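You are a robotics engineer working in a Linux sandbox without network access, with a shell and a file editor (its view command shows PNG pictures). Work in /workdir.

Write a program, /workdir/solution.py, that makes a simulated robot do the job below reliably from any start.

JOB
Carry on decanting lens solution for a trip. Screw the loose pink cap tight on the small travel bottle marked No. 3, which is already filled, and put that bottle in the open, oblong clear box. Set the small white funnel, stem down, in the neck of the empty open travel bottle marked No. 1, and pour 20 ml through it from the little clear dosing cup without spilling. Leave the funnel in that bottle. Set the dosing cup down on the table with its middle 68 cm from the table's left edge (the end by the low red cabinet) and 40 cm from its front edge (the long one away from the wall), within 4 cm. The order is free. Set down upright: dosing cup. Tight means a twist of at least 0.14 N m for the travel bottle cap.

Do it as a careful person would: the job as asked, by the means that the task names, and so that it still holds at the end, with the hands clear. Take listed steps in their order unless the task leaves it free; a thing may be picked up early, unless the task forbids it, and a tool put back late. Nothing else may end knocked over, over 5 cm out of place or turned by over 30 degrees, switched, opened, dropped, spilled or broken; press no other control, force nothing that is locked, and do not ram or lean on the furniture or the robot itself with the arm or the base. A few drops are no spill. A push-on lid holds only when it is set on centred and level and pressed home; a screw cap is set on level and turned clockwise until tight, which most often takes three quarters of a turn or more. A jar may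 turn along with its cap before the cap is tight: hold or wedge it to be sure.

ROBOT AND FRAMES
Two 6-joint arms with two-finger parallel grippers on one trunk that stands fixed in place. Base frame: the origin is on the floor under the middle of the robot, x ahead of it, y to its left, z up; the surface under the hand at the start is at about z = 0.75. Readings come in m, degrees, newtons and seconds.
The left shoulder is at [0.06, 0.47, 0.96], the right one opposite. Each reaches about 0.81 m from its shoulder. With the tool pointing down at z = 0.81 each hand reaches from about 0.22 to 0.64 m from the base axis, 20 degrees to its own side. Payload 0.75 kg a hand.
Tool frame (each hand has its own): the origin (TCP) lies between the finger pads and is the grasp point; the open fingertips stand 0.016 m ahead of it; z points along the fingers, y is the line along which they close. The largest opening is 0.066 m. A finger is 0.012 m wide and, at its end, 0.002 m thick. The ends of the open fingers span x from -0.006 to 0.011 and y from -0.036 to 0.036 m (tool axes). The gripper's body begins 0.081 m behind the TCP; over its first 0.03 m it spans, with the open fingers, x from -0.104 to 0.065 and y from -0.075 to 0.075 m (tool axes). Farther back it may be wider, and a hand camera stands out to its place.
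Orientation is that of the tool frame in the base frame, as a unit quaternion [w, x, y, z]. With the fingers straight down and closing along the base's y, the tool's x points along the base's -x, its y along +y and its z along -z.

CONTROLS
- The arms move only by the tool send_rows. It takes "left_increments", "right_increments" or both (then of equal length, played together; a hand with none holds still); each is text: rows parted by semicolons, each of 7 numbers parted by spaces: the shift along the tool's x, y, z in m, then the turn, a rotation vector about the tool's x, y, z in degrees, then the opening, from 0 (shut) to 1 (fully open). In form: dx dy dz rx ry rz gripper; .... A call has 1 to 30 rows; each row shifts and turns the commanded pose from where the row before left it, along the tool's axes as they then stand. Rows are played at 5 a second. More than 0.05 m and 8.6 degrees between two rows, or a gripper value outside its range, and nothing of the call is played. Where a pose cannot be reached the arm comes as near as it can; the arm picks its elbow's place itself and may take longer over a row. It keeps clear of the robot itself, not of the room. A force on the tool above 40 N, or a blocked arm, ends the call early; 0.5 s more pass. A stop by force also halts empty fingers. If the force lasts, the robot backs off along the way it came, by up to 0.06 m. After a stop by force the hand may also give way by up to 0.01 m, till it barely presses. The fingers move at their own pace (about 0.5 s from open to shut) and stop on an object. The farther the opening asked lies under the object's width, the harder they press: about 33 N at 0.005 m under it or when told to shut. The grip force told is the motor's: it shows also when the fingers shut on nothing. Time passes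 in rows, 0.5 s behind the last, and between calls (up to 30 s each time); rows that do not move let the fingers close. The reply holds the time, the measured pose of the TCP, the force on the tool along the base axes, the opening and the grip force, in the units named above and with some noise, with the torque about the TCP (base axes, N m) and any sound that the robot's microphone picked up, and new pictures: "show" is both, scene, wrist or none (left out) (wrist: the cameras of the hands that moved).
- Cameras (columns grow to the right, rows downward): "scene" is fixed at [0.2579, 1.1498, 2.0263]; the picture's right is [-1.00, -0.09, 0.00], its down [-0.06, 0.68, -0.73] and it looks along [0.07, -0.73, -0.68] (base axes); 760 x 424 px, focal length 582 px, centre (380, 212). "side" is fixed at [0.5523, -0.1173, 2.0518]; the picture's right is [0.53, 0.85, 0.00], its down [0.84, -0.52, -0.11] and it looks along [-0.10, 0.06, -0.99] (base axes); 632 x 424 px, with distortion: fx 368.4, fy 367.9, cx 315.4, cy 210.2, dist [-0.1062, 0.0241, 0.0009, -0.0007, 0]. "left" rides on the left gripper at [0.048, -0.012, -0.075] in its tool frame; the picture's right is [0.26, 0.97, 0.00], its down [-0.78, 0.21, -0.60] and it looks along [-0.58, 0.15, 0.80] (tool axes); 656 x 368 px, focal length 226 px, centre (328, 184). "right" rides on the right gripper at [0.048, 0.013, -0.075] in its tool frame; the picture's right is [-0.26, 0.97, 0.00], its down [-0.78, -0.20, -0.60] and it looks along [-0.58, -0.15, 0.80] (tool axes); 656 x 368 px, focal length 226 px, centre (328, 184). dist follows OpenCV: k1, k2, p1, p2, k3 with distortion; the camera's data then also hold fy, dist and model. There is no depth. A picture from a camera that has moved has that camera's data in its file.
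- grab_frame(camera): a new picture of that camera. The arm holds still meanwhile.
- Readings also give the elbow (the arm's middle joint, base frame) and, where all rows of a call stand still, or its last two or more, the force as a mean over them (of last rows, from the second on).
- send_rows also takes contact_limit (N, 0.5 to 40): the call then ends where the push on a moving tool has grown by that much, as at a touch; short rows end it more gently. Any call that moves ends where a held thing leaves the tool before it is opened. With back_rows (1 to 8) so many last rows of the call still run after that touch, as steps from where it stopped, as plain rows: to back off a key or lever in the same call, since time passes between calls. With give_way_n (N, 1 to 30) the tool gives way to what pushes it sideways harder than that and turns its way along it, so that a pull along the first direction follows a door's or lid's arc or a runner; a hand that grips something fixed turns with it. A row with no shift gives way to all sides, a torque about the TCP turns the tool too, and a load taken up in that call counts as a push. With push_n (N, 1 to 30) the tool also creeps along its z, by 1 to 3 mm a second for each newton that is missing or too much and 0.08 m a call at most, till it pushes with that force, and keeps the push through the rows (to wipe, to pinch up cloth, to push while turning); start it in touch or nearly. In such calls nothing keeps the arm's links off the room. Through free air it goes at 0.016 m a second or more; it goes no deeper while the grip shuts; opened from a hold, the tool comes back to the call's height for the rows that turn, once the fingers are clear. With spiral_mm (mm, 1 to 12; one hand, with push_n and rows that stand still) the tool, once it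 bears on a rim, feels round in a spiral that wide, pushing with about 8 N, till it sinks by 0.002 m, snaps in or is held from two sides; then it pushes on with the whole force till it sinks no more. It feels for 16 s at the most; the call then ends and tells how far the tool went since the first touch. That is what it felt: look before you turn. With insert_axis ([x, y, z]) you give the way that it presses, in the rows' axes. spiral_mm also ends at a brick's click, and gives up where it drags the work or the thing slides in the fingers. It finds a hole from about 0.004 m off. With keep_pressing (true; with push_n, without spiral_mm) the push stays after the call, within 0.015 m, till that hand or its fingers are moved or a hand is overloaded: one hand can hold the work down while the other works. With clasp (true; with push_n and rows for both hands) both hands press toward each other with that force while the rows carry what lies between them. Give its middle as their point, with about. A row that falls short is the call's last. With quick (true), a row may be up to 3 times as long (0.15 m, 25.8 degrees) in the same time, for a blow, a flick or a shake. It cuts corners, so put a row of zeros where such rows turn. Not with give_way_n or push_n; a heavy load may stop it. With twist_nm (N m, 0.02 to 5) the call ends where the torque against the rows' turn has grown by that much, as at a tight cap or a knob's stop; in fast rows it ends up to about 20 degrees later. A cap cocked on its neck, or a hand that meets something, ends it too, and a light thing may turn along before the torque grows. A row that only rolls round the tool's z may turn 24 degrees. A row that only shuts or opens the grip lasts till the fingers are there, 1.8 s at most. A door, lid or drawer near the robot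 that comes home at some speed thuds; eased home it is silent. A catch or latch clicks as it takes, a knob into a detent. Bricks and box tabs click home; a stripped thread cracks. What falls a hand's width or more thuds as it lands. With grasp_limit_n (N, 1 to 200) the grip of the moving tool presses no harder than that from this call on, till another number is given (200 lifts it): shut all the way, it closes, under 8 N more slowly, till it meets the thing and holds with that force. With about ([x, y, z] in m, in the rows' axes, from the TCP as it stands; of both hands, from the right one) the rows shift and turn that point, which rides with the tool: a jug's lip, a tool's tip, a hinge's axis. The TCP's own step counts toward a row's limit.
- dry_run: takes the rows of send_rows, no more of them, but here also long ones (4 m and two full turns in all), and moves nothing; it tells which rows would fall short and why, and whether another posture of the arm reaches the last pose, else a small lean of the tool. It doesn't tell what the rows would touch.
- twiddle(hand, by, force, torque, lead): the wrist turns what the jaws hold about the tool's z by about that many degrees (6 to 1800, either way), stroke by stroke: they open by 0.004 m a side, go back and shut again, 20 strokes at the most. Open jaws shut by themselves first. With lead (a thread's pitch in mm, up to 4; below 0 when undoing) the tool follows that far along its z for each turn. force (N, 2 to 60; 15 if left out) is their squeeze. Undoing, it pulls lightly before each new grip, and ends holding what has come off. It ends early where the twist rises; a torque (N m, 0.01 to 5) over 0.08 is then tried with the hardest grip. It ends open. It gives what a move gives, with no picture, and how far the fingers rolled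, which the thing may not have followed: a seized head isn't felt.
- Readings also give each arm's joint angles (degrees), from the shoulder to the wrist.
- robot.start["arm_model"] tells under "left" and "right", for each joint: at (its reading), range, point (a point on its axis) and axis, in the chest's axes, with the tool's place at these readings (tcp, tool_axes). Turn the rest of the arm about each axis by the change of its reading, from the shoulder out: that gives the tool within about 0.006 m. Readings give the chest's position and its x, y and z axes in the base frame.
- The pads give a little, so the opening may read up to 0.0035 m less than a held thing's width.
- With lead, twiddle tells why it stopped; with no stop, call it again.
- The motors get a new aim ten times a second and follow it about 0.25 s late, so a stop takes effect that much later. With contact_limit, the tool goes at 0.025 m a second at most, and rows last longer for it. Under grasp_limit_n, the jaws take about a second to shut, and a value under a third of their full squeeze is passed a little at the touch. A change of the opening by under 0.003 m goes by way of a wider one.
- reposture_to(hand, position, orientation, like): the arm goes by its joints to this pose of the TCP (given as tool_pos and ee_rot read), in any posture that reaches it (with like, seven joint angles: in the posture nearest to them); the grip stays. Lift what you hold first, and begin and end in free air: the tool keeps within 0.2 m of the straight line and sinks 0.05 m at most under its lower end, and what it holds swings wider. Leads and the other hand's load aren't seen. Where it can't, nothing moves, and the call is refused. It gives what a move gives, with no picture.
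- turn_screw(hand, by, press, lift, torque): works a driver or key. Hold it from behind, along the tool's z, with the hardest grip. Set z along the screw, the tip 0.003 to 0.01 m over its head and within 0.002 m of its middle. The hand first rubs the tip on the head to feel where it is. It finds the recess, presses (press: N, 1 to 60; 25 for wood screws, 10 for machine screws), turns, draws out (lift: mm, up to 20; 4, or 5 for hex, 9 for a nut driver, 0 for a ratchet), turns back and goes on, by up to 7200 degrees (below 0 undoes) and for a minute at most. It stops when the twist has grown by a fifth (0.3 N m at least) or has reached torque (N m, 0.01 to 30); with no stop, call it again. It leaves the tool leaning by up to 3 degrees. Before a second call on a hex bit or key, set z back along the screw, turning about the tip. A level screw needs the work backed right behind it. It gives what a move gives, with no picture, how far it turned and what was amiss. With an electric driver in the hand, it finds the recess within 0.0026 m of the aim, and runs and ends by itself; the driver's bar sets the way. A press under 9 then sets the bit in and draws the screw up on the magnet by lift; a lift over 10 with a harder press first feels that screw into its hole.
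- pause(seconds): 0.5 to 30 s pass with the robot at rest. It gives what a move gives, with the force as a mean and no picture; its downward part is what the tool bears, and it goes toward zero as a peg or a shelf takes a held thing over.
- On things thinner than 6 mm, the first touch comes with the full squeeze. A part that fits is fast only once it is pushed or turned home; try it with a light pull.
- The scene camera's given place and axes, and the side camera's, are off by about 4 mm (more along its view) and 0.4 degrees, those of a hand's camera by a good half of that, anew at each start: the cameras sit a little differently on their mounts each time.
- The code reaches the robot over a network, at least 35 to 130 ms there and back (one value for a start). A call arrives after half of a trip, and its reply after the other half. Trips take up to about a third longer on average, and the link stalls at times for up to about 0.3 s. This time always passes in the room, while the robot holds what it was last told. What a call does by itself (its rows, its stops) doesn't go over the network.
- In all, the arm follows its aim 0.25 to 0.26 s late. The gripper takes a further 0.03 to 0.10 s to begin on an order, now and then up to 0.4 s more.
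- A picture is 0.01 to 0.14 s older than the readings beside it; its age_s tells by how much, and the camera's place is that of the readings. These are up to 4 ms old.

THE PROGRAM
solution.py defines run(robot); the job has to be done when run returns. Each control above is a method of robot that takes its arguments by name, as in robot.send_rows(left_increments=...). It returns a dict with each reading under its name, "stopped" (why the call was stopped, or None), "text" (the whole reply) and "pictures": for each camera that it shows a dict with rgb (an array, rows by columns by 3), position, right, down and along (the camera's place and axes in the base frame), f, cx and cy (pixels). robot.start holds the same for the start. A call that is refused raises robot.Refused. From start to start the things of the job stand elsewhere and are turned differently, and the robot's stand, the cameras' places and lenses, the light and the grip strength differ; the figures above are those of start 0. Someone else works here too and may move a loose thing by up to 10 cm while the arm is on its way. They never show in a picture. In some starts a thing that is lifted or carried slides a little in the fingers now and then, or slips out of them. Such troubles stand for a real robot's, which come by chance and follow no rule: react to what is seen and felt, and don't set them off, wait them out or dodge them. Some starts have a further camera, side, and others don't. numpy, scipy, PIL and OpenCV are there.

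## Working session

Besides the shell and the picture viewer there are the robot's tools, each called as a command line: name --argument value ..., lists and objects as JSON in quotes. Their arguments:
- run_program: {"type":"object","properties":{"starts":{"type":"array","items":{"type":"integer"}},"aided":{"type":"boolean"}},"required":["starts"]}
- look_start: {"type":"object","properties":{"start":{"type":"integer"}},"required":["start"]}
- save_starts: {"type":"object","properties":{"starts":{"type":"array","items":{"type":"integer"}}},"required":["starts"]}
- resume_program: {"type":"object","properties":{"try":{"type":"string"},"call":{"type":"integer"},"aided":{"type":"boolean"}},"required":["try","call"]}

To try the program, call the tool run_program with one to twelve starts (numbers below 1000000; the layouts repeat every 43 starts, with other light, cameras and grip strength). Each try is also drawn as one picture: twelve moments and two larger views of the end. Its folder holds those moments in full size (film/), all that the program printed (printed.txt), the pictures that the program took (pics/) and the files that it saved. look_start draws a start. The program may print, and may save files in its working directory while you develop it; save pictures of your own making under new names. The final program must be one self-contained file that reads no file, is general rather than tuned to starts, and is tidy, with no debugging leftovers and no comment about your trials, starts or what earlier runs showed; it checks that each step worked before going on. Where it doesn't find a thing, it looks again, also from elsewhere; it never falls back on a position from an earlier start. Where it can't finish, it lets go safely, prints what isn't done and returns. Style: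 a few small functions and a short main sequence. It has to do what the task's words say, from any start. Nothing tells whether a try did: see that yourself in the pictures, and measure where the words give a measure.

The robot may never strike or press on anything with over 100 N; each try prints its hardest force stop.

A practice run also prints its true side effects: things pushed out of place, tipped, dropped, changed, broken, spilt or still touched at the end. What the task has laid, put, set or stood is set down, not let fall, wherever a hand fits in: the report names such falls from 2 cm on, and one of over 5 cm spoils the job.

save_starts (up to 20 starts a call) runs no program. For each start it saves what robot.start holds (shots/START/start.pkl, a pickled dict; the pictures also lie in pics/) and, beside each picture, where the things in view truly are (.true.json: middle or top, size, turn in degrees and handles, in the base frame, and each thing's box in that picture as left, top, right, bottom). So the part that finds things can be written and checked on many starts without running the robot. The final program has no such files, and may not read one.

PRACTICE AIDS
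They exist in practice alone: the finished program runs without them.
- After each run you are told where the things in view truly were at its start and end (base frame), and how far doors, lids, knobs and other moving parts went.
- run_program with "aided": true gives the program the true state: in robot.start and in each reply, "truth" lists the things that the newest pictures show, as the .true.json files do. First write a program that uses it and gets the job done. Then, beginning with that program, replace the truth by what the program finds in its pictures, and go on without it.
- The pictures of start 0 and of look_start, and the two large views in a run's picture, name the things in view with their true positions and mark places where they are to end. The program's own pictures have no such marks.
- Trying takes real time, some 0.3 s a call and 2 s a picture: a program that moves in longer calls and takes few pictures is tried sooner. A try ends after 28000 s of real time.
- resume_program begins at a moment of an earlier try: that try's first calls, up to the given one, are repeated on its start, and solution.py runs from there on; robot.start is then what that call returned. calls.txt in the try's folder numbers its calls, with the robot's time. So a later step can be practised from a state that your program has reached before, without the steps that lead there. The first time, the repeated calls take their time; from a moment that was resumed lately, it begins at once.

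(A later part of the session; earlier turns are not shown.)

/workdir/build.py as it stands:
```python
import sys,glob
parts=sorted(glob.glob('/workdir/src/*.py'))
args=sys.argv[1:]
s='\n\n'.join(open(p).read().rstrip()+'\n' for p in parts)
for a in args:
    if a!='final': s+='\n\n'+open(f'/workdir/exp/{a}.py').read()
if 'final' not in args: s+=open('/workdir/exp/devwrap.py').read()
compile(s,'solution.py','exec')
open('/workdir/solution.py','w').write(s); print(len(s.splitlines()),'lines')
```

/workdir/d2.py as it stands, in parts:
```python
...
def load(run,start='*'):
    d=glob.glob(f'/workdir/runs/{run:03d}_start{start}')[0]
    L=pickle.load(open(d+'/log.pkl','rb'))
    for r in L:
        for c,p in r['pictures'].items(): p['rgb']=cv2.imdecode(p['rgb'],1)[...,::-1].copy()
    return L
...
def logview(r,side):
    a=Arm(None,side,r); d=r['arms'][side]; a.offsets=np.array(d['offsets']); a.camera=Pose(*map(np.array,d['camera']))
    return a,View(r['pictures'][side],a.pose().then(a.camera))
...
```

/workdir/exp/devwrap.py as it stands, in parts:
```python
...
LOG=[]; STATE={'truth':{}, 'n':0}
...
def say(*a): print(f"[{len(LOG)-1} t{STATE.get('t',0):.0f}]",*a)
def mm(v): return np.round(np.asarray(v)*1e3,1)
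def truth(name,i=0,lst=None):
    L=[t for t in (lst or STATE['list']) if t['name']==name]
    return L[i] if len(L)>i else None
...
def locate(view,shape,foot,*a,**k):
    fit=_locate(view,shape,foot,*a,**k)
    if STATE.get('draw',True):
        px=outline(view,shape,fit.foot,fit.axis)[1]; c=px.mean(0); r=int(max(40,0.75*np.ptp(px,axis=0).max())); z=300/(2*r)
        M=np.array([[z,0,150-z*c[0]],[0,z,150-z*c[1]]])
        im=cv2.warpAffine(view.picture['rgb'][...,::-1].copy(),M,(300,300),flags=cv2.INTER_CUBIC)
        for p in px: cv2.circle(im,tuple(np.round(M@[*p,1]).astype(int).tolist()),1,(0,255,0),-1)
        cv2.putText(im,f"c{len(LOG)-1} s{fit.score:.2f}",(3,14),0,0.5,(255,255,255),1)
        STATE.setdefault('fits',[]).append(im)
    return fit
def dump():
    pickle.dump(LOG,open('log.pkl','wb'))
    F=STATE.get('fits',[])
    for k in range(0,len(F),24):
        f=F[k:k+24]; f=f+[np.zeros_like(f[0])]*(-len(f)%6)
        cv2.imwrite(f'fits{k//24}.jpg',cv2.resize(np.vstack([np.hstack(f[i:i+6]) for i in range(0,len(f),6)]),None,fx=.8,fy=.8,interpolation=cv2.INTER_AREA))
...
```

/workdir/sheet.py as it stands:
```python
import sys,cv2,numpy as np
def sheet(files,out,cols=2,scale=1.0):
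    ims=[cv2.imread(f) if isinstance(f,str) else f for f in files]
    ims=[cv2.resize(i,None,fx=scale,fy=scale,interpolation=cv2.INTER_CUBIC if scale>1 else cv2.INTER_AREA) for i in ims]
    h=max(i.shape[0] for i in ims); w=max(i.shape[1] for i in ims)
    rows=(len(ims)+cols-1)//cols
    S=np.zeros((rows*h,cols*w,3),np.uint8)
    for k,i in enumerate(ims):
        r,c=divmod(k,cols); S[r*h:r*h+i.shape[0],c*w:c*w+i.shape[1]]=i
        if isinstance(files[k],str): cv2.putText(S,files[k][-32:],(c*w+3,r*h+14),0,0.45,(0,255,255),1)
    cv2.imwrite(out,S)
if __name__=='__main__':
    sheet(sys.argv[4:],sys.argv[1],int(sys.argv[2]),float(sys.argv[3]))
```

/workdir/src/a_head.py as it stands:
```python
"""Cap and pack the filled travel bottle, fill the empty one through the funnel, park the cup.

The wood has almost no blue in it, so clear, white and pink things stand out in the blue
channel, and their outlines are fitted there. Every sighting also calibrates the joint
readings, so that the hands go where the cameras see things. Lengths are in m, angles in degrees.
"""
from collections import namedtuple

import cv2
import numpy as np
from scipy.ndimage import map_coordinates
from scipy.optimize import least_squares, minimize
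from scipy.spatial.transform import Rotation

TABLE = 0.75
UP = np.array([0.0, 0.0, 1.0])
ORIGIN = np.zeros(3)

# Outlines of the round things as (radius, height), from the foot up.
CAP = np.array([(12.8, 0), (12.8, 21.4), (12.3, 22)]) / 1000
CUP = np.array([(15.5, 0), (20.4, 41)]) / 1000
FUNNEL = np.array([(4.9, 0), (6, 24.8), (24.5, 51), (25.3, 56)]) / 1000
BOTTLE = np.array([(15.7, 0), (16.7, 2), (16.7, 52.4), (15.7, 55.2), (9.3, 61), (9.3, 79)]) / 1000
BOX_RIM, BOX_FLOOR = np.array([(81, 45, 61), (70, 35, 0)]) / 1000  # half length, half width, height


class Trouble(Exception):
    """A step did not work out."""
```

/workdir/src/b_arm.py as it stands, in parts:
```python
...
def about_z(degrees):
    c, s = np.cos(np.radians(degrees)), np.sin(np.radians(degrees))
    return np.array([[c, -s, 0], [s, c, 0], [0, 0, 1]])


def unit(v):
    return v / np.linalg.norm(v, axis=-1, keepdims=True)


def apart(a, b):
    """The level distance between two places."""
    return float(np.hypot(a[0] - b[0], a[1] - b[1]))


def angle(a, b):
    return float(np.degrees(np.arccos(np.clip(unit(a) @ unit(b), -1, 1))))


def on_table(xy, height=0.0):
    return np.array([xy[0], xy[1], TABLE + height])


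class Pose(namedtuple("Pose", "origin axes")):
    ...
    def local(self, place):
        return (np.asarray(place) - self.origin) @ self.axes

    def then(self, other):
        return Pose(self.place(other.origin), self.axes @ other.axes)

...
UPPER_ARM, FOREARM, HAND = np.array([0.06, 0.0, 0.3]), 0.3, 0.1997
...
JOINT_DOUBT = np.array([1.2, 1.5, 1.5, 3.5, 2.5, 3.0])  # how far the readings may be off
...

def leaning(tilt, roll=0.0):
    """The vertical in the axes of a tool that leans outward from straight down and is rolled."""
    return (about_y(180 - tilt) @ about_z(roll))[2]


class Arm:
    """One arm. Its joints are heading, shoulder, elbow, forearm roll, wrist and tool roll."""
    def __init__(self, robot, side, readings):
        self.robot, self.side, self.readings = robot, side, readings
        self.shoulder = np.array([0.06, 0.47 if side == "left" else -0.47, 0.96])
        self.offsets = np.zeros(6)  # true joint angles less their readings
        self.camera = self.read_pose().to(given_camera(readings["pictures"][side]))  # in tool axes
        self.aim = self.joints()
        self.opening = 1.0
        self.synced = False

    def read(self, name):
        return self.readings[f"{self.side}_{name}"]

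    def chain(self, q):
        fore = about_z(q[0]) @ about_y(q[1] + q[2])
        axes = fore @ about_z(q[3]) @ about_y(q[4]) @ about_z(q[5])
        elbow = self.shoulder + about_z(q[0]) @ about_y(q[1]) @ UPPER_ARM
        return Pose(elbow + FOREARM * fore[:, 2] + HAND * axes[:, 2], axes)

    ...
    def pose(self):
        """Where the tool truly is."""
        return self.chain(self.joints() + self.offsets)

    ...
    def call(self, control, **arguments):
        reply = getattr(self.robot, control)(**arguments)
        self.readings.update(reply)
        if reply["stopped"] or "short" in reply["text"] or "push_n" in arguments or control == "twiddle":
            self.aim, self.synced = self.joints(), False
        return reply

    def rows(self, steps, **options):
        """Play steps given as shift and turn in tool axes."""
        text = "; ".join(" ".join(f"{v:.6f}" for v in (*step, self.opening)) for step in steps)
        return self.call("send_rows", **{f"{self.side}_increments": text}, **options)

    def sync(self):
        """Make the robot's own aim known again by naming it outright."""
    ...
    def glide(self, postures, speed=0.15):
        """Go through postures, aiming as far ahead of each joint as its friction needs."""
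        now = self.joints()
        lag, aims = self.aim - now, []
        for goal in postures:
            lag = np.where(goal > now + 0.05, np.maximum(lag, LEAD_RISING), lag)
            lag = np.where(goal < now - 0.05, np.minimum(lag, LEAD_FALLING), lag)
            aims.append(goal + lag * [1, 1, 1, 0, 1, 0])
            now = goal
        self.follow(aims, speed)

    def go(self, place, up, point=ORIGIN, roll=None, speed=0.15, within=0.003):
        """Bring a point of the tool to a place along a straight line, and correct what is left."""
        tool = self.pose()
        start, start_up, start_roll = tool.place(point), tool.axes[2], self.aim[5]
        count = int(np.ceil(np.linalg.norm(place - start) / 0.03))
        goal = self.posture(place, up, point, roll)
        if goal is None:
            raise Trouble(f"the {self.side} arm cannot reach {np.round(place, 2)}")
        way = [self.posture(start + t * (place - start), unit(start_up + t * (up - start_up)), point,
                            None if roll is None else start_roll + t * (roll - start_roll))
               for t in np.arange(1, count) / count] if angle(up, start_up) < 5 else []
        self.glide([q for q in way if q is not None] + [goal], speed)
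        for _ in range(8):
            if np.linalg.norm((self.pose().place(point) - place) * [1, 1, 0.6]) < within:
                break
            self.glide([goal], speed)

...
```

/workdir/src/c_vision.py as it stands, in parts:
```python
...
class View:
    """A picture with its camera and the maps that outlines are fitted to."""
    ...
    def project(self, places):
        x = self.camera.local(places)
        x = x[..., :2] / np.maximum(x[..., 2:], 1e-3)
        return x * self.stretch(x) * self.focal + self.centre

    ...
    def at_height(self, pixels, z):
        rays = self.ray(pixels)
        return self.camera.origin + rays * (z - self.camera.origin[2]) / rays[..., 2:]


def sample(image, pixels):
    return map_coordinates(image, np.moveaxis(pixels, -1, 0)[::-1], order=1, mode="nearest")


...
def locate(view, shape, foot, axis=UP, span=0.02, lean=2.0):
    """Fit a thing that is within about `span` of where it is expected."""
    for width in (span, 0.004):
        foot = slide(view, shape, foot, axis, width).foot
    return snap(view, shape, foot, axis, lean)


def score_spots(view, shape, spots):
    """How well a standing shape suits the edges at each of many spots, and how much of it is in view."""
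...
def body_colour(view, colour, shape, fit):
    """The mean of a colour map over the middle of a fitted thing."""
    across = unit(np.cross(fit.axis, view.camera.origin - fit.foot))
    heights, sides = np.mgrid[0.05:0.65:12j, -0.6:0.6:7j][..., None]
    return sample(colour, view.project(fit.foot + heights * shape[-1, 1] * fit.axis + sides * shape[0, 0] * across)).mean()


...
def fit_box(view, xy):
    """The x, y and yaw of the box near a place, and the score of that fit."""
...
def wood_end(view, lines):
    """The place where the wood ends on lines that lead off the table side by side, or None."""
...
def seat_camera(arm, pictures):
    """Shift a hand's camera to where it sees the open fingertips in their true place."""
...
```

View /workdir/v/a.png

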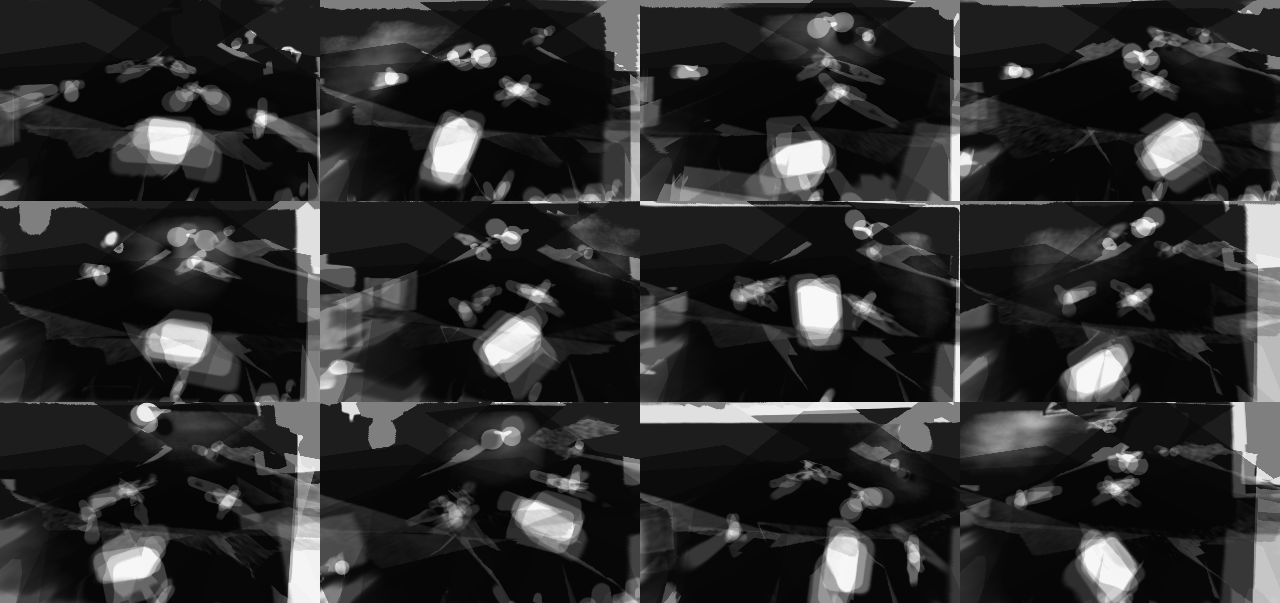

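```bash
cd /workdir; cp -r src src_v0; python3 - <<'E'
p='src/a_head.py'; s=open(p).read()
s=s.replace('''TABLE = 0.75
''','''TABLE = 0.75
SAFE = 0.125  # the height over the table from which on nothing is in the way
STAND = (0.175, 0.084)  # the front of the robot's stand, and its height over the table
''')
s=s.replace('''BOX_RIM,''','''CAPPED = np.vstack([BOTTLE[:4], [0.0128, 0.058], CAP[1:] + [0, 0.063]])
FUNNELLED = np.vstack([BOTTLE, FUNNEL[2:] + [0, 0.052]])
BOX_RIM,''',1)
open(p,'w').write(s)

p='src/c_vision.py'; s=open(p).read()
s=s.replace('''"""The mean of a colour map over the middle of a fitted thing."""''','''"""Samples of a colour map from the middle of a fitted thing."""''')
s=s.replace("sides * shape[0, 0] * across)).mean()","sides * shape[0, 0] * across))")
open(p,'w').write(s)

p='src/b_arm.py'; s=open(p).read()
s=s.replace('''

def leaning(''','''
Load = namedtuple("Load", "thing foot up")  # a held thing, with its foot and axis in tool axes


def leaning(''',1)
s=s.replace('''        self.aim = self.joints()
        self.opening = 1.0
        self.synced = False
''','''        self.aim, self.synced = self.joints(), False
        self.up, self.opening, self.load = -UP, 1.0, None
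''')
s=s.replace('''        if reply["stopped"] or "short" in reply["text"] or "push_n" in arguments or control == "twiddle":''','''        if reply["stopped"] or "short" in reply["text"] or "push_n" in arguments:''')
s=s.replace('''        now = self.joints()
        lag, aims''','''        if not self.synced:
            self.sync()
        now = self.joints()
        lag, aims''')
a=s.index('    def go(self'); 
s=s[:a]+'''    def reach(self, place, up, point=ORIGIN, roll=None):
        posture = self.posture(place, up, point, roll)
        if posture is None:
            raise Trouble(f"the {self.side} arm cannot reach {np.round(place, 2)}")
        return posture

    def go(self, place, up, point=ORIGIN, roll=None, speed=0.15, within=np.inf):
        """Bring a point of the tool to a place along a straight line, and correct what is left."""
        goal = self.reach(place, up, point, roll)
        start, count = self.pose().place(point), int(np.linalg.norm(place - self.pose().place(point)) / 0.03) + 1
        way = [self.posture(start + t * (place - start), unit(self.up + t * (up - self.up)), point,
                            None if roll is None else self.aim[5] + t * (roll - self.aim[5]))
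               for t in np.arange(1, count) / count] if angle(up, self.up) < 5 else []
        self.up = up
        self.glide([q for q in way if q is not None] + [goal], speed)
        for _ in range(4):
            if np.linalg.norm((self.pose().place(point) - place) * [1, 1, 0.6]) > within:
                self.glide([goal], speed)

    def rise(self):
        shortfall = TABLE + SAFE + self.hang(self.up) - self.pose().origin[2]
        if shortfall > 0.008:
            self.go(self.pose().origin + shortfall * UP, self.up, speed=0.1)

    def hang(self, up):
        """How far the fingers or their load hang below the TCP."""
        return max(0.02, -self.load.foot @ up if self.load else 0)

    def travel(self, place, up, point=ORIGIN, roll=None):
        """Go to a place by way of the safe height."""
        self.rise()
        shortfall = TABLE + SAFE + self.hang(up) + point @ up - place[2]
        self.go(place + max(shortfall, 0) * UP, up, point, roll, speed=0.12 if self.load else 0.2)
        if shortfall > 0:
            self.go(place, up, point, roll, speed=0.1)

    def home_in(self, place, up, point):
        """Sink in small steps till a point of the tool is right above a place."""
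        for height in (0.016, 0.009, 0.005, *[0.003] * 6):
            self.go(place + height * UP, up, point, speed=0.04)
            if height < 0.006 and apart(self.pose().place(point), place) < 0.0008:
                break

    def park(self):
        wrist = self.shoulder + [0.27, 0, 0.26]
        if not self.synced or apart(self.pose().place(-HAND * UP), wrist) > 0.02:
            self.travel(wrist, self.load.up if self.load else -UP, -HAND * UP, None if self.load else 0)

    def view(self):
        picture = self.rows([np.zeros(6)], show="wrist")["pictures"][self.side]
        return View(picture, self.pose().then(self.camera))

    def grip(self, width, force=None):
        """Open the fingers to a width, or shut them with a force."""
        self.opening = min(width / 0.066, 1.0)
        self.rows([np.zeros(6)] * (8 if force else 3), **({"grasp_limit_n": force} if force else {}))

    def balls(self, gap):
        """The hand as balls in tool axes: x, y, z and radius."""
        finger = np.linspace([0.003, gap / 2 + 0.001, 0.009, 0.008], [0, gap / 2 + 0.012, -0.065, 0.024], 6)
        rail = [[x, y, -0.1, 0.024] for x in (-0.015, 0.015) for y in np.linspace(-0.055, 0.055, 5)]
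        return np.vstack([finger, finger * [1, -1, 1, 1], rail, [*self.camera.origin, 0.015],
                          [-0.08, 0, -0.11, 0.035], [0, 0, -0.15, 0.04], [0, 0, -0.2, 0.04]])
'''
open(p,'w').write(s)
E
cat > src/d_world.py <<'E'
# ---------------------------------------------------------------- what is where

GOOD_FIT = 0.5
GRID = np.stack(np.meshgrid(np.arange(0.19, 0.78, 0.003), np.arange(-0.56, 0.45, 0.003), TABLE, indexing="ij"), -1)[:, :, 0]

Sighting = namedtuple("Sighting", "arm joints mark seen")


class Mark:
    """A spot on the table where a thing has stood still."""

    def __init__(self, xy):
        self.guess = self.xy = np.array(xy[:2])


class Thing:
    """A round thing, gripped at the height `waist`. Its foot is None unless it is known to stand there."""

    def __init__(self, name, shape, waist, force):
        self.name, self.shape, self.waist, self.force = name, shape, waist, force
        self.foot = self.mark = None

    @property
    def height(self):
        return self.shape[-1, 1]

    @property
    def width(self):
        return 2 * self.shape[:, 0].max()

    def stand(self, xy):
        self.foot, self.mark = on_table(xy), Mark(xy)

    def at(self, height):
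        return self.foot + height * UP


class World:
    """The arms, the things, and all sightings, from which the errors of the joint readings are reckoned."""

    def __init__(self, robot):
        self.robot = robot
        readings = dict(robot.start)
        self.left, self.right = self.arms = [Arm(robot, side, readings) for side in ("left", "right")]
        self.cap, self.full, self.empty, self.funnel, self.cup = self.things = [
            Thing("the pink cap", CAP, 0.021, 200), Thing("bottle No. 3", BOTTLE, 0.046, 20),
            Thing("bottle No. 1", BOTTLE, 0.046, 10), Thing("the funnel", FUNNEL, 0.053, 7),
            Thing("the dosing cup", CUP, 0.025, 12)]
        self.box = self.corner = None
        self.sightings, self.views = [], []

    def use(self, arm):
        """Give an arm the room over the table."""
        (self.right if arm is self.left else self.left).park()
        return arm

    def nearest_arms(self, place):
        return sorted(self.arms, key=lambda arm: apart(arm.shoulder, place))

    def posts(self, *but):
        """All that stands on the table but some things, as upright cylinders: x, y, radius and height."""
        posts = [(*thing.foot[:2], thing.width / 2, thing.height)
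                 for thing in self.things if thing.foot is not None and thing not in but]
        if self.box is not None and "box" not in but:
            posts += [(*self.box[:2] + t * about_z(self.box[2])[:2, 0], 0.052, BOX_RIM[2]) for t in (-0.04, 0, 0.04)]
        return np.reshape(posts, (-1, 4))

    def gap(self, places, *but):
        """The level distance from places to whatever stands nearest."""
        posts = self.posts(*but)
        return (np.linalg.norm(places[..., None, :2] - posts[:, :2], axis=-1) - posts[:, 2]).min(-1, initial=1)

    def room(self, arm, posture, opening, *but):
        """How far the hand keeps from the things and the robot's stand in a posture."""
        if posture is None:
            return -1
        balls, posts = arm.balls(opening), self.posts(*but)
        middles = arm.chain(posture + arm.offsets).place(balls[:, :3]) - TABLE * UP
        beside = np.c_[np.linalg.norm(middles[:, None, :2] - posts[:, :2], axis=2) - posts[:, 2], middles[:, 0] - STAND[0]]
        above = middles[:, 2:] - np.r_[posts[:, 3], STAND[1]]
        return (np.hypot(beside.clip(0), above.clip(0)) - balls[:, 3:]).min()

    def calibrate(self):
        marks = list({sighting.mark: None for sighting in self.sightings})

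        def errors(x):
            offsets, spots = dict(zip(self.arms, x[:12].reshape(2, 6))), dict(zip(marks, x[12:].reshape(-1, 2)))
            found = [x[:12] / np.tile(JOINT_DOUBT, 2), *((spots[mark] - mark.guess) / 0.03 for mark in marks)]
            for arm, joints, mark, (middle, height) in self.sightings:
                camera = arm.chain(joints + offsets[arm]).then(arm.camera)
                miss, far = camera.local(on_table(spots[mark], height)) - middle, np.linalg.norm(middle)
                deep = unit(middle) * (miss @ unit(middle))
                miss = (miss - deep) / (0.0007 + 0.003 * far) + deep / (0.001 + 0.05 * far ** 2)
                found.append(miss / (1 + miss @ miss / 9) ** 0.35)
            return np.concatenate(found)

        x = np.concatenate([self.left.offsets, self.right.offsets, *(mark.xy for mark in marks)])
        x = least_squares(errors, x, x_scale="jac", max_nfev=8).x
        self.left.offsets, self.right.offsets = x[:12].reshape(2, 6)
        for mark, xy in zip(marks, x[12:].reshape(-1, 2)):
            mark.xy = xy

    def sight(self, arm, view, thing, fit):
        """Take in a fit of a standing thing; this latest sighting says where it is."""
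        height = thing.shape[:, 1].mean()
        middle = view.camera.local(fit.foot + height * fit.axis)
        self.sightings.append(Sighting(arm, arm.joints(), thing.mark, (middle, height)))
        self.calibrate()
        camera = arm.pose().then(arm.camera)
        ray = camera.axes @ middle
        ray *= (1 + (TABLE + height - camera.origin[2]) / ray[2]) / 2
        thing.foot = camera.origin + ray - height * UP

    def suits(self, view, thing, fit):
        """Whether a fit is good, stands on a free part of the table and has the thing's colour."""
        foot = view.at_height(view.project(fit.foot), TABLE)
        pink = body_colour(view, view.pink, thing.shape, fit).mean() > 0.4
        return (fit.score > GOOD_FIT and abs(fit.foot[2] - TABLE) < 0.035 and pink == (thing is self.cap)
                and self.gap(foot, thing, "box") > 0.005)

    def sees(self, arm, thing, view=None):
        """Whether a hand's camera finds a thing about where it was. If so, its place is renewed."""
        view = view or arm.view()
        fits = (locate(view, thing.shape, thing.foot, span=span) for span in (0.006, 0.025))
        fit = next((fit for fit in fits if self.suits(view, thing, fit)), None)
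        if fit:
            self.sight(arm, view, thing, fit)
        return bool(fit)
E
cat > src/e_search.py <<'E'
# ---------------------------------------------------------------- searching

def look_at(world, arm, place, tilt=35, roll=0, far=0.0):
    """A view of a place from an empty hand that points at it, or None if the arm cannot get there."""
    for tilt in range(tilt, 56 if tilt else 1, 10):
        up = leaning(tilt, roll)
        point = UP * max(far, (TABLE + SAFE + 0.02 - place[2]) / np.cos(np.radians(tilt)))
        if not arm.load and arm.posture(place, up, point, None if tilt else roll) is not None:
            world.use(arm).travel(place, up, point, None if tilt else roll)
            return arm.view()
    return None


def survey(world, turn):
    """Views of the whole work place from the fixed cameras and, in each turn differently, from the hands."""
    for arm in world.arms:
        arm.park()
    views = [View(world.robot.grab_frame(camera=camera)["pictures"][camera])
             for camera in ("scene", "side") if camera in world.robot.start["pictures"]]
    for arm, side in zip(world.arms, (1, -1)):
        own = [look_at(world, arm, on_table((x - 0.03 * turn, side * (y - 0.05 * turn))), 25 - 5 * turn, far=0.3)
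               for x, y in ((0.45, 0.3), (0.33, 0.1), (0.55, 0.07))]
        if all(own) and not world.sightings:
            seat_camera(arm, [view.picture for view in own])
        views += filter(None, own)
    return views


def likeness(views, shape):
    """A map of how well a standing shape suits all views, each of which may be off by a little."""
    votes, weights = np.zeros((2, *GRID.shape[:2]))
    for view in views:
        inside = sample(view.free, view.project(GRID + shape[:, 1].mean() * UP)) > 0.5
        scores, seen = np.zeros((2, *inside.shape))
        scores[inside], seen[inside] = score_spots(view, shape, GRID[inside])
        votes += cv2.dilate(scores, cv2.getStructuringElement(cv2.MORPH_ELLIPSE, (13, 13))) * seen ** 2
        weights += seen ** 3
    return cv2.GaussianBlur(votes / (weights + 0.7), (0, 0), 2)


def greyness(views, height):
    """A map of how grey the table looks at a height: -1 for bare wood."""
    pixels = [view.project(GRID + height * UP) for view in views]
    return (sum(sample(view.grey, p) for view, p in zip(views, pixels))
            / (sum(sample(view.free, p) for view, p in zip(views, pixels)) + 0.3))


def peak(scores, radius):
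    """The best place on a map, which is then struck off it."""
    place = GRID.reshape(-1, 3)[scores.argmax()]
    scores[np.linalg.norm(GRID - place, axis=2) < radius] = -np.inf
    return place


def sees_box(world, view, place):
    box, score = fit_box(view, place) if view else (None, 0)
    if score > 0.6:
        world.box = box
    return score > 0.6


def find_box(world, views):
    grey = greyness(views, 0.03)
    scores = cv2.GaussianBlur(grey, (0, 0), 12) - 0.5 * cv2.GaussianBlur(grey, (0, 0), 30)
    for _ in range(4):
        place = peak(scores, 0.1)
        if any(sees_box(world, look_at(world, arm, place, 25, far=0.3), place) for arm in world.nearest_arms(place)):
            return


def recognise(world, arm, place, wanted):
    """Look at a place from close by, and take note if one of the wanted things stands there."""
    view = look_at(world, arm, place + 0.025 * UP)
    for span in (0.015, 0.035) if view else ():
        fits = [(locate(view, thing.shape, place, span=span, lean=3), thing) for thing in wanted]
        for fit, thing in sorted(fits, key=lambda pair: -pair[0].score):
            filled = np.percentile(body_colour(view, view.grey, thing.shape, fit), 30) > 0.2
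            if world.suits(view, thing, fit) and (thing.shape is not BOTTLE or filled == (thing is world.full)):
                thing.stand(fit.foot)
                world.sight(arm, view, thing, fit)
                return True
    return False


def find(world, *things):
    """Search for things, and for the box if its place is not known, till all are recognised."""
    for thing in things:
        thing.foot = None
    for turn in range(3):
        views = survey(world, turn)
        world.bare = greyness(views, 0) < -0.3
        if world.box is None:
            find_box(world, views)
        maps = {thing: likeness(views, thing.shape) for thing in things if thing.foot is None}
        for _ in range(len(maps) + 3):
            wanted = [thing for thing in things if thing.foot is None]
            if wanted:
                scores = np.where(world.gap(GRID) > 0.015, np.max([maps[thing] for thing in wanted], axis=0), -1)
                place = peak(scores, 0.025)
                for scores_of_one in maps.values():
                    scores_of_one[np.isinf(scores)] = -1
                any(recognise(world, arm, place, wanted) for arm in world.nearest_arms(place))
        missing = [thing.name for thing in things if thing.foot is None] + ["the box"] * (world.box is None)
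        if not missing:
            return
    raise Trouble(f"cannot find {' and '.join(missing)}")


def measure_edge(world, arm, middle, outward):
    """Where the table ends in a direction, seen by a hand or else by a fixed camera."""
    lines = (on_table(middle) + np.multiply.outer(np.arange(-0.12, 0.12, 0.01), np.cross(outward, UP))[:, None]
             + np.multiply.outer(np.arange(-0.2, 0.2, 0.004), outward))
    for tilt, far in ((15, 0.3), (25, 0.38)):
        view = look_at(world, arm, on_table(middle), tilt, far=far)
        end = wood_end(view, lines) if view else None
        if end is not None:
            return end
    raise Trouble("cannot find the table's edges")


def take_stock(world):
    """Find everything, show each arm the things from several sides, and measure the table."""
    find(world, *(thing for thing in world.things if thing.foot is None))
    for arm in world.arms:
        near = sorted(world.things, key=lambda thing: apart(thing.foot, arm.shoulder))
        for thing, tilt, roll in [(near[0], 0, -90), (near[0], 0, 90), *((thing, 25, 0) for thing in near[1:4])]:
            view = look_at(world, arm, thing.at(thing.height / 2), tilt, roll)
            if view:
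                world.sees(arm, thing, view)
    front = measure_edge(world, world.right, (0.18, -0.8), np.array([-1, 0, 0]))
    left = measure_edge(world, world.left, (0.5, 0.45), np.array([0, 1, 0]))
    world.corner = np.array([front[0], left[1]])
E
cat > exp/e11.py <<'E'
def run(robot):
    w=World(robot); STATE['true0']={k:np.array(truth(*NAMES[k])['centre']) for k in NAMES}; yaw=truth(*NAMES['box'])['yaw']
    t0=time.process_time()
    take_stock(w); T=STATE['true0']
    say(' '.join(f'{k}{np.round(mm(t.foot-T[k])[:2]).astype(int)}' for k,t in zip(('cap','b3','b1','funnel','cup'),w.things)),'box',np.round(mm(w.box[:2]-T['box'][:2])),round((w.box[2]-yaw+90)%180-90),'corner',np.round(mm(w.corner-T['cap'][:2]-[-.165,.26])),'pics',sum(len(r['pictures']) for r in LOG),'cpu %.0f'%(time.process_time()-t0))
    say(np.round(w.left.offsets,1),np.round(w.right.offsets,1))
E
cat > exp/common.py <<'E'
NAMES=dict(cap=('travel bottle cap',0),b3=('travel bottle',0),b1=('travel bottle',1),funnel=('small funnel',0),cup=('dosing cup',0),box=('travel box',0))
def st(arm,tag,*names):
    ts=[truth(*NAMES[n]) for n in names]
    say(tag,arm.side[0],'tcp',mm(arm.pose().origin),'q',np.round(arm.joints()),'F',arm.read('wrist_force'),'M',arm.read('moment'),'gap',arm.read('finger_gap'),arm.read('finger_force'),[t and (t['centre'],t['yaw'],t['tilt']) for t in ts])
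E
python3 - <<'E'
p='/workdir/exp/devwrap.py'; s=open(p).read()
s=s.replace("    if STATE.get('draw',True):","    if STATE.get('draw',True) and (fit.score>0.5 or shape is not STATE.get('skip')):")
open(p,'w').write(s)
E
python3 build.py common e11
```

```text
860 lines
```

run_program --starts '[0,3,23,31]' --aided true

```text
start 0: the program ran to its end; ended at 180 s after 67 calls; force stops 0; side effects: none; picture: runs/018_start0/film.png
truly, at the start (base frame, m): travel bottle middle [0.542, 0.259, 0.79], turned 51.0 degrees; travel box middle [0.586, -0.027, 0.78], turned 80.0 degrees; small funnel middle [0.454, 0.057, 0.778], turned 42.0 degrees; travel bottle middle [0.365, -0.044, 0.79], turned 59.0 degrees; dosing cup middle [0.443, -0.332, 0.771], turned -110.0 degrees; table top [0.615, -0.02, 0.75], turned -90.0 degrees; travel bottle cap middle [0.33, 0.19, 0.761], turned -90.0 degrees
truly, at the end (base frame, m): travel bottle middle [0.542, 0.259, 0.79], turned 51.0 degrees; travel box middle [0.586, -0.027, 0.78], turned 80.0 degrees; small funnel middle [0.454, 0.057, 0.778], turned 42.0 degrees; travel bottle middle [0.365, -0.044, 0.79], turned 59.0 degrees; dosing cup middle [0.443, -0.332, 0.771], turned -110.0 degrees; table top [0.615, -0.02, 0.75], turned -90.0 degrees; microfibre cloth middle [0.543, -0.592, 0.753], its own corners [[0.454, -0.51, 0.753], [0.461, -0.676, 0.753], [0.627, -0.672, 0.753], [0.621, -0.506, 0.753]], 100% lying open; travel bottle cap middle [0.33, 0.19, 0.761], turned -90.0 degrees
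truly, parts that move: lens solution bottle flip lid turns from 0 (shut) to 150 (open) degrees: -0 at the start, -0 to -0 on the way, -0 at the end; kitchen scale tare button slides from 0 (shut) to 2 (open) mm: -0 at the start, -0 to -0 on the way, -0 at the end
[67 t180] cap[-7  2] b3[-4 12] b1[-8  1] funnel[-7  2] cup[-5  2] box [6. 7.] 2 corner [-1.  0.] pics 31 cpu 17
[67 t180] [-1.3  0.3 -0.1  4.6  1.8 -0.1] [ 0.2 -0.1  0.4 -0.   0.8 -0.6]

start 3: the program ran to its end; ended at 172 s after 64 calls; force stops 0; side effects: none; picture: runs/018_start3/film.png
truly, at the start (base frame, m): travel bottle middle [0.452, 0.051, 0.79], turned -172.0 degrees; travel box middle [0.649, -0.05, 0.78], turned 101.0 degrees; small funnel middle [0.248, 0.026, 0.778], turned -94.0 degrees; travel bottle middle [0.36, 0.011, 0.79], turned -171.0 degrees; dosing cup middle [0.388, -0.406, 0.771], turned -37.0 degrees; table top [0.565, -0.07, 0.75], turned -90.0 degrees; travel bottle cap middle [0.28, 0.14, 0.761], turned -90.0 degrees
truly, at the end (base frame, m): travel bottle middle [0.452, 0.051, 0.79], turned -172.0 degrees; travel box middle [0.649, -0.05, 0.78], turned 101.0 degrees; small funnel middle [0.248, 0.026, 0.778], turned -94.0 degrees; travel bottle middle [0.36, 0.011, 0.79], turned -171.0 degrees; dosing cup middle [0.388, -0.406, 0.771], turned -37.0 degrees; table top [0.565, -0.07, 0.75], turned -90.0 degrees; microfibre cloth middle [0.493, -0.642, 0.753], its own corners [[0.404, -0.56, 0.753], [0.41, -0.726, 0.753], [0.577, -0.722, 0.753], [0.571, -0.556, 0.753]], 100% lying open; lens case cap middle [0.665, -0.611, 0.783], turned -90.0 degrees; travel bottle cap middle [0.28, 0.14, 0.761], turned -90.0 degrees
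truly, parts that move: lens solution bottle flip lid turns from 0 (shut) to 150 (open) degrees: -0 at the start, -0 to -0 on the way, -0 at the end; kitchen scale tare button slides from 0 (shut) to 2 (open) mm: -0 at the start, -0 to -0 on the way, -0 at the end
[64 t172] cap[0 1] b3[-6 -2] b1[0 0] funnel[1 0] cup[  8 -10] box [-16.   2.] -4 corner [13. -2.] pics 30 cpu 17
[64 t172] [ 0.9  0.3 -0.6 -1.3  1.7  0.4] [ 1.8  0.6 -0.6 -4.3 -1.4 -0.5]

start 23: the program ran to its end; ended at 254 s after 97 calls; force stops 0; side effects: none; picture: runs/018_start23/film.png
truly, at the start (base frame, m): travel bottle middle [0.42, 0.219, 0.79], turned -83.0 degrees; travel box middle [0.531, 0.145, 0.78], turned -116.0 degrees; small funnel middle [0.268, 0.025, 0.778], turned -67.0 degrees; travel bottle middle [0.448, -0.11, 0.79], turned 89.0 degrees; dosing cup middle [0.505, -0.125, 0.771], turned 162.0 degrees; table top [0.615, 0.03, 0.75], turned -90.0 degrees; travel bottle cap middle [0.33, 0.24, 0.761], turned -90.0 degrees
truly, at the end (base frame, m): travel bottle middle [0.42, 0.219, 0.79], turned -83.0 degrees; travel box middle [0.531, 0.145, 0.78], turned -116.0 degrees; small funnel middle [0.268, 0.025, 0.778], turned -67.0 degrees; travel bottle middle [0.448, -0.11, 0.79], turned 89.0 degrees; dosing cup middle [0.505, -0.125, 0.771], turned 162.0 degrees; table top [0.615, 0.03, 0.75], turned -90.0 degrees; microfibre cloth middle [0.543, -0.542, 0.753], its own corners [[0.454, -0.46, 0.753], [0.46, -0.626, 0.753], [0.627, -0.622, 0.753], [0.621, -0.456, 0.753]], 100% lying open; travel bottle cap middle [0.33, 0.24, 0.761], turned -90.0 degrees; lens case cap middle [0.679, -0.475, 0.783], turned -90.0 degrees; kitchen scale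 middle [0.529, -0.755, 0.759], turned -90.0 degrees; kitchen scale tare button middle [0.443, -0.81, 0.769], slid to -0.0 (shut 0.0, open 0.002)
truly, parts that move: kitchen scale tare button slides from 0 (shut) to 2 (open) mm: -0 at the start, -0 to -0 on the way, -0 at the end
[97 t254] cap[2 4] b3[3 6] b1[-1  6] funnel[-2  1] cup[-3  0] box [-1. -4.] 9 corner [-1.  2.] pics 44 cpu 21
[97 t254] [-0.8  0.2 -0.4  2.4  0.7  0.3] [-1.6  0.7 -1.7  4.3  1.4  0.3]

start 31: the program ran to its end; ended at 171 s after 65 calls; force stops 0; side effects: none; picture: runs/018_start31/film.png
truly, at the start (base frame, m): travel bottle middle [0.44, -0.07, 0.79], turned 115.0 degrees; travel box middle [0.674, -0.09, 0.78], turned 43.0 degrees; small funnel middle [0.352, -0.045, 0.778], turned -143.0 degrees; travel bottle middle [0.251, -0.104, 0.79], turned 71.0 degrees; dosing cup middle [0.482, -0.357, 0.771], turned 78.0 degrees; table top [0.615, -0.12, 0.75], turned -90.0 degrees; travel bottle cap middle [0.33, 0.09, 0.761], turned -90.0 degrees
truly, at the end (base frame, m): travel bottle middle [0.44, -0.07, 0.79], turned 115.0 degrees; travel box middle [0.674, -0.09, 0.78], turned 43.0 degrees; small funnel middle [0.352, -0.045, 0.778], turned -143.0 degrees; travel bottle middle [0.251, -0.104, 0.79], turned 71.0 degrees; dosing cup middle [0.482, -0.357, 0.771], turned 78.0 degrees; table top [0.615, -0.12, 0.75], turned -90.0 degrees; microfibre cloth middle [0.543, -0.692, 0.753], its own corners [[0.454, -0.61, 0.753], [0.46, -0.776, 0.753], [0.627, -0.772, 0.753], [0.621, -0.606, 0.753]], 100% lying open; lens case cap middle [0.672, -0.625, 0.783], turned -90.0 degrees
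truly, parts that move: lens solution bottle flip lid turns from 0 (shut) to 150 (open) degrees: -0 at the start, -0 to -0 on the way, -0 at the end
[65 t170] cap[ 0 -1] b3[1 0] b1[1 1] funnel[1 0] cup[4 1] box [-4. -3.] -1 corner [7. 0.] pics 30 cpu 17
[65 t170] [ 0.3 -0.1 -0.4 -0.8  0.5 -0. ] [ 0.3  0.5 -1.  -0.3  0.3 -1. ]
```

```bash
cd /workdir; cat > t15.py <<'E'
from d2 import *
NAMES=dict(cap=('travel bottle cap',0),b3=('travel bottle',0),b1=('travel bottle',1),funnel=('small funnel',0),cup=('dosing cup',0))
SH=dict(cap=CAP,cup=CUP,funnel=FUNNEL,b1=BOTTLE,b3=BOTTLE)
def sightings(run,s):
    L=load(run,s); T={n:on_table([t for t in L[0]['truth'] if t['name']==a][i]['centre']) for n,(a,i) in NAMES.items()}; out=[]
    for k,r in enumerate(L[1:],1):
        for side in set(r['pictures'])&{'left','right'}:
            a,v=logview(r,side); a.offsets=np.array(L[-1]['arms'][side]['offsets']); a.camera=Pose(*map(np.array,L[-1]['arms'][side]['camera'])); v.camera=a.pose().then(a.camera)
            for n in T:
                loc=a.pose().local(T[n]+SH[n][-1,1]/2*UP); px=v.project(T[n]+SH[n][-1,1]/2*UP)
                if np.linalg.norm(loc)<0.3 and 30<px[0]<626 and 20<px[1]<340 and sample(v.free,px[None])[0]>0:
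                    f=locate(v,SH[n],T[n],span=0.02,lean=4); h=SH[n][:,1].mean()
                    if f.score>0.5: out.append(dict(k=k,side=side,n=n,q=a.joints(),mid=v.camera.local(f.foot+h*f.axis),axis=f.axis@v.camera.axes,h=h,score=f.score,main=np.hypot(*loc[:2])<0.025,cam=a.camera,px=px,true=T[n]))
    return out,L[-1]['arms'],{sd:Arm(None,sd,L[0]) for sd in ('left','right')}
if __name__=='__main__':
    D={s:sightings(18,s) for s in (0,3,23,31)}
    pickle.dump({s:([dict(o,cam=tuple(o['cam'])) for o in d[0]],d[1]) for s,d in D.items()},open('sight18.pkl','wb'))
    for s,(O,fin,arms) in D.items():
        for sd,a in arms.items():
            S=[o for o in O if o['side']==sd]
            def res(x):
                R=[]
                for o in S:
                    c=a.chain(o['q']+x).then(o['cam']); m=c.local(o['true']+o['h']*UP)-o['mid']; u=unit(o['mid']); R.append(np.r_[(m-u*(m@u))[:2],m@u])
                return np.array(R)
            x=least_squares(lambda x:np.r_[(res(x)/[.001,.001,.003]).ravel(),x/JOINT_DOUBT],np.zeros(6),loss='soft_l1').x
            print(s,sd,'n',len(S),sum(o['main'] for o in S),'true-fit',np.round(x,1),'used',np.round(fin[sd]['offsets'],1),'rms',mm(np.sqrt((res(x)**2).mean(0))),'mount',mm(S[0]['cam'].origin-a.camera.origin))
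            if s in (0,3): print('   ',' '.join('%s%d:%s'%(o['n'],o['k'],np.round(mm(r)).astype(int)) for o,r in zip(S,res(x)) if o['main']))
E
python3 t15.py; ls runs/018_start23
```

```text
0 left n 15 8 true-fit [-1.   1.3 -1.7  4.8  2.7 -0.3] used [-1.3  0.3 -0.1  4.6  1.8 -0.1] rms [1.4 1.5 2.9] mount [0.  1.  0.1]
    funnel24:[0 0 1] cap26:[ 1 -2 -1] b328:[-3 -1  0] cap38:[ 0  1 -4] cap41:[ 0  0 -5] b344:[-4  0  0] funnel46:[0 1 1] b148:[2 1 3]
0 right n 13 7 true-fit [-0.6  0.4 -0.6  0.6  1.4 -0.1] used [ 0.2 -0.1  0.4 -0.   0.8 -0.6] rms [0.8 1.1 1.6] mount [ 0.1 -1.5  2.5]
    cup31:[ 2 -2  1] b135:[0 0 3] cup51:[0 0 1] cup54:[ 2 -1  0] b157:[-1  0  3] funnel59:[0 1 1] cap61:[-1  1 -3]
3 left n 22 9 true-fit [ 0.8  0.5 -0.9 -1.3  1.9  0.2] used [ 0.9  0.3 -0.6 -1.3  1.7  0.4] rms [0.4 0.4 4.2] mount [ 0.6 -1.9  2.1]
    cap24:[ 1 -1 -3] funnel30:[ 1  0 -2] b332:[0 0 0] b134:[0 0 1] cap36:[ 0  0 -4] cap39:[ 0 -1 -4] funnel41:[ 1  0 -1] b143:[0 0 2] b345:[-1  0  2]
3 right n 12 6 true-fit [ 1.8  0.1  0.5 -4.3 -2.1 -2.4] used [ 1.8  0.6 -0.6 -4.3 -1.4 -0.5] rms [1.5 0.5 3.8] mount [ 1.  -3.  -0.1]
    cup27:[ 1 -1 -4] cup48:[ 4  0 -1] cup51:[-3  1 -1] funnel54:[1 1 2] b156:[1 0 2] cap58:[0 1 0]
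23 left n 19 8 true-fit [-0.8  0.   0.1  2.1 -0.1  5.6] used [-0.8  0.2 -0.4  2.4  0.7  0.3] rms [ 0.7  0.8 10.3] mount [1.3 1.  2.3]
23 right n 15 7 true-fit [-1.8  0.1 -0.2  4.4 -0.5 -3.2] used [-1.6  0.7 -1.7  4.3  1.4  0.3] rms [3.  2.  3.2] mount [0. 0. 0.]
31 left n 15 7 true-fit [ 0.2 -0.3 -0.1 -1.2  0.4 -2.1] used [ 0.3 -0.1 -0.4 -0.8  0.5 -0. ] rms [0.9 0.9 3.4] mount [-0.2 -0.2  2. ]
31 right n 19 9 true-fit [ 0.4  0.1 -0.5 -0.3 -0.1 -1.5] used [ 0.3  0.5 -1.  -0.3  0.3 -1. ] rms [0.8 0.9 2.1] mount [-0.2  1.1 -0.6]
calls.txt
film
film.png
fits0.jpg
fits1.jpg
log.pkl
pics
printed.txt
solution.py
```

```bash
cd /workdir; cat > t16.py <<'E'
from d2 import *
D=pickle.load(open('sight18.pkl','rb')); L0=load(18,0)[0]; arms={sd:Arm(None,sd,L0) for sd in ('left','right')}
names=['cap','b3','b1','funnel','cup']
for s,(O,fin) in D.items():
    T={o['n']:o['true'] for o in O}
    for tag,S,ax in (('main',[o for o in O if o['main']],0),('all',O,0),('all+ax',O,1)):
        def err(x,show=False):
            F=[x[:12]/np.tile(JOINT_DOUBT,2),x[12:]/0.03]; A=[]
            for o in S:
                c=arms[o['side']].chain(o['q']+(x[:6] if o['side']=='left' else x[6:12])).then(Pose(*o['cam'])); k=names.index(o['n'])
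                m=c.local(o['true']+[*x[12+2*k:14+2*k],o['h']])-o['mid']; far=np.linalg.norm(o['mid']); deep=unit(o['mid'])*(m@unit(o['mid']))
                m=(m-deep)/(0.0007+0.003*far)+deep/(0.001+0.05*far**2); F.append(m/(1+m@m/9)**0.35)
                e=np.degrees(np.cross(c.axes@o['axis'],UP)); u=c.axes@unit(o['mid']); A.append((o['n'],o['main'],e@u))
                if ax and o['n']!='cap': F.append([e@u/1.5])
            return A if show else np.concatenate(F)
        x=least_squares(err,np.zeros(22),x_scale='jac').x
        print(s,tag,np.round(x[:6],1),np.round(x[6:12],1),'marks',np.round(mm(x[12:])).astype(int))
        if tag=='all': print('   axis',' '.join('%s:%.1f'%(n[:2],e) for n,m,e in err(x,True) if n!='cap'))
E
python3 t16.py
```

```text
0 main [-1.3  0.3 -0.4  4.6  2.4 -0.5] [ 0.3 -0.1  0.4 -0.   0.7 -0.6] marks [-7  2 -6  3 -8  1 -8  2 -4  1]
0 all [-1.4  0.4 -0.5  4.5  2.5 -0.3] [ 0.2 -0.1  0.3  0.   1.1  1.1] marks [-8  2 -6  2 -9  1 -8  1 -5  1]
   axis cu:0.0 fu:0.1 b3:-0.1 b3:0.4 fu:0.4 cu:0.1 b1:0.3 fu:-0.2 b3:0.4 fu:-0.1 b3:0.2 b1:0.7 fu:0.1 b1:0.3 fu:0.0 cu:0.0 cu:0.0 b1:0.2 fu:0.1 b3:-0.1 fu:0.2 fu:-0.1
0 all+ax [-1.4  0.4 -0.5  4.6  2.5 -0.3] [ 0.2 -0.1  0.3  0.   1.1  1.1] marks [-8  2 -6  2 -9  1 -8  1 -5  1]
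3 main [ 0.9  0.4 -0.7 -1.3  1.7  0.4] [ 1.8  0.6 -0.5 -4.3 -1.5 -0.3] marks [0 0 0 2 1 1 1 0 6 1]
3 all [ 0.7  0.5 -0.8 -1.4  1.9  0.2] [ 1.9  0.6 -0.4 -4.4 -1.4 -2.3] marks [-1  0 -1  0 -1  0 -1 -1  5  1]
   axis b1:0.0 fu:0.3 cu:-0.0 b3:-0.4 b1:-0.0 fu:-0.1 b3:-0.0 b1:0.0 b3:-0.3 b1:0.0 b1:-0.3 b1:0.0 fu:0.2 b3:-0.5 b1:0.1 fu:-0.0 b3:-0.5 b1:-0.0 b3:-0.1 cu:-0.1 cu:0.1 b1:0.1 fu:-0.1 b3:-0.3 b1:-0.2 b3:0.3 b1:0.2
3 all+ax [ 0.7  0.4 -0.8 -1.4  1.8  0.2] [ 1.9  0.6 -0.4 -4.4 -1.5 -2.4] marks [-1  0 -1  0 -1  0 -1 -1  5  1]
23 main [-1.  -0.1 -0.1  2.3  0.5  0.9] [-2.1  0.  -0.3  6.2  0.1 -0.8] marks [-2  1 -2  1 -2  2 -2  2 -3  2]
23 all [-0.7  0.1 -0.1  2.2  0.2  5.6] [-1.6  0.2 -0.2  4.4 -1.  -3.1] marks [-1  2  0  2  0  3  0  2  0  3]
   axis b3:-0.0 b3:-0.2 cu:0.1 fu:-0.1 b3:-0.6 fu:-1.1 cu:0.2 b3:-0.3 b3:-0.2 b3:-0.2 b3:-0.2 fu:-0.1 cu:-0.1 b1:-0.0 cu:-0.2 b3:-0.2 b3:-0.1 fu:-0.2 b3:-0.2 fu:-0.1 b1:0.0 cu:-0.7 b1:0.0 b1:-0.2 cu:-0.3 fu:-0.2 b1:-0.1 cu:-0.1 b3:-0.3
23 all+ax [-0.7  0.1 -0.1  2.2  0.3  5.5] [-1.6  0.2 -0.2  4.4 -1.  -3.1] marks [-1  2  0  2 -1  3  0  2  0  3]
31 main [ 0.3 -0.  -0.5 -1.   0.5  0.3] [ 0.2  0.4 -1.  -0.4  0.4 -1. ] marks [ 2 -1  1  0  1 -1  1 -1  4  1]
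31 all [ 0.5  0.  -0.5 -1.1  0.4 -1.9] [ 0.1  0.4 -0.8 -0.3 -0.2 -1.5] marks [ 3 -1  3  0  3  0  3  0  5  0]
   axis cu:-0.2 b3:0.1 fu:-0.0 b3:0.3 fu:0.1 cu:-0.2 b3:0.2 b1:-0.8 fu:0.1 b1:0.1 fu:-0.1 b3:-0.8 b1:-0.1 b3:-0.9 b1:-0.1 fu:-0.6 b1:-0.5 fu:-0.6 b3:-0.5 b1:-0.0 fu:0.2 b1:-0.0 cu:-0.2 b3:0.3 fu:-0.0 b3:0.0
31 all+ax [ 0.5  0.  -0.5 -1.2  0.4 -1.9] [ 0.1  0.4 -0.7 -0.3 -0.2 -1.5] marks [ 3 -1  3  0  3  0  3  0  5  0]
```

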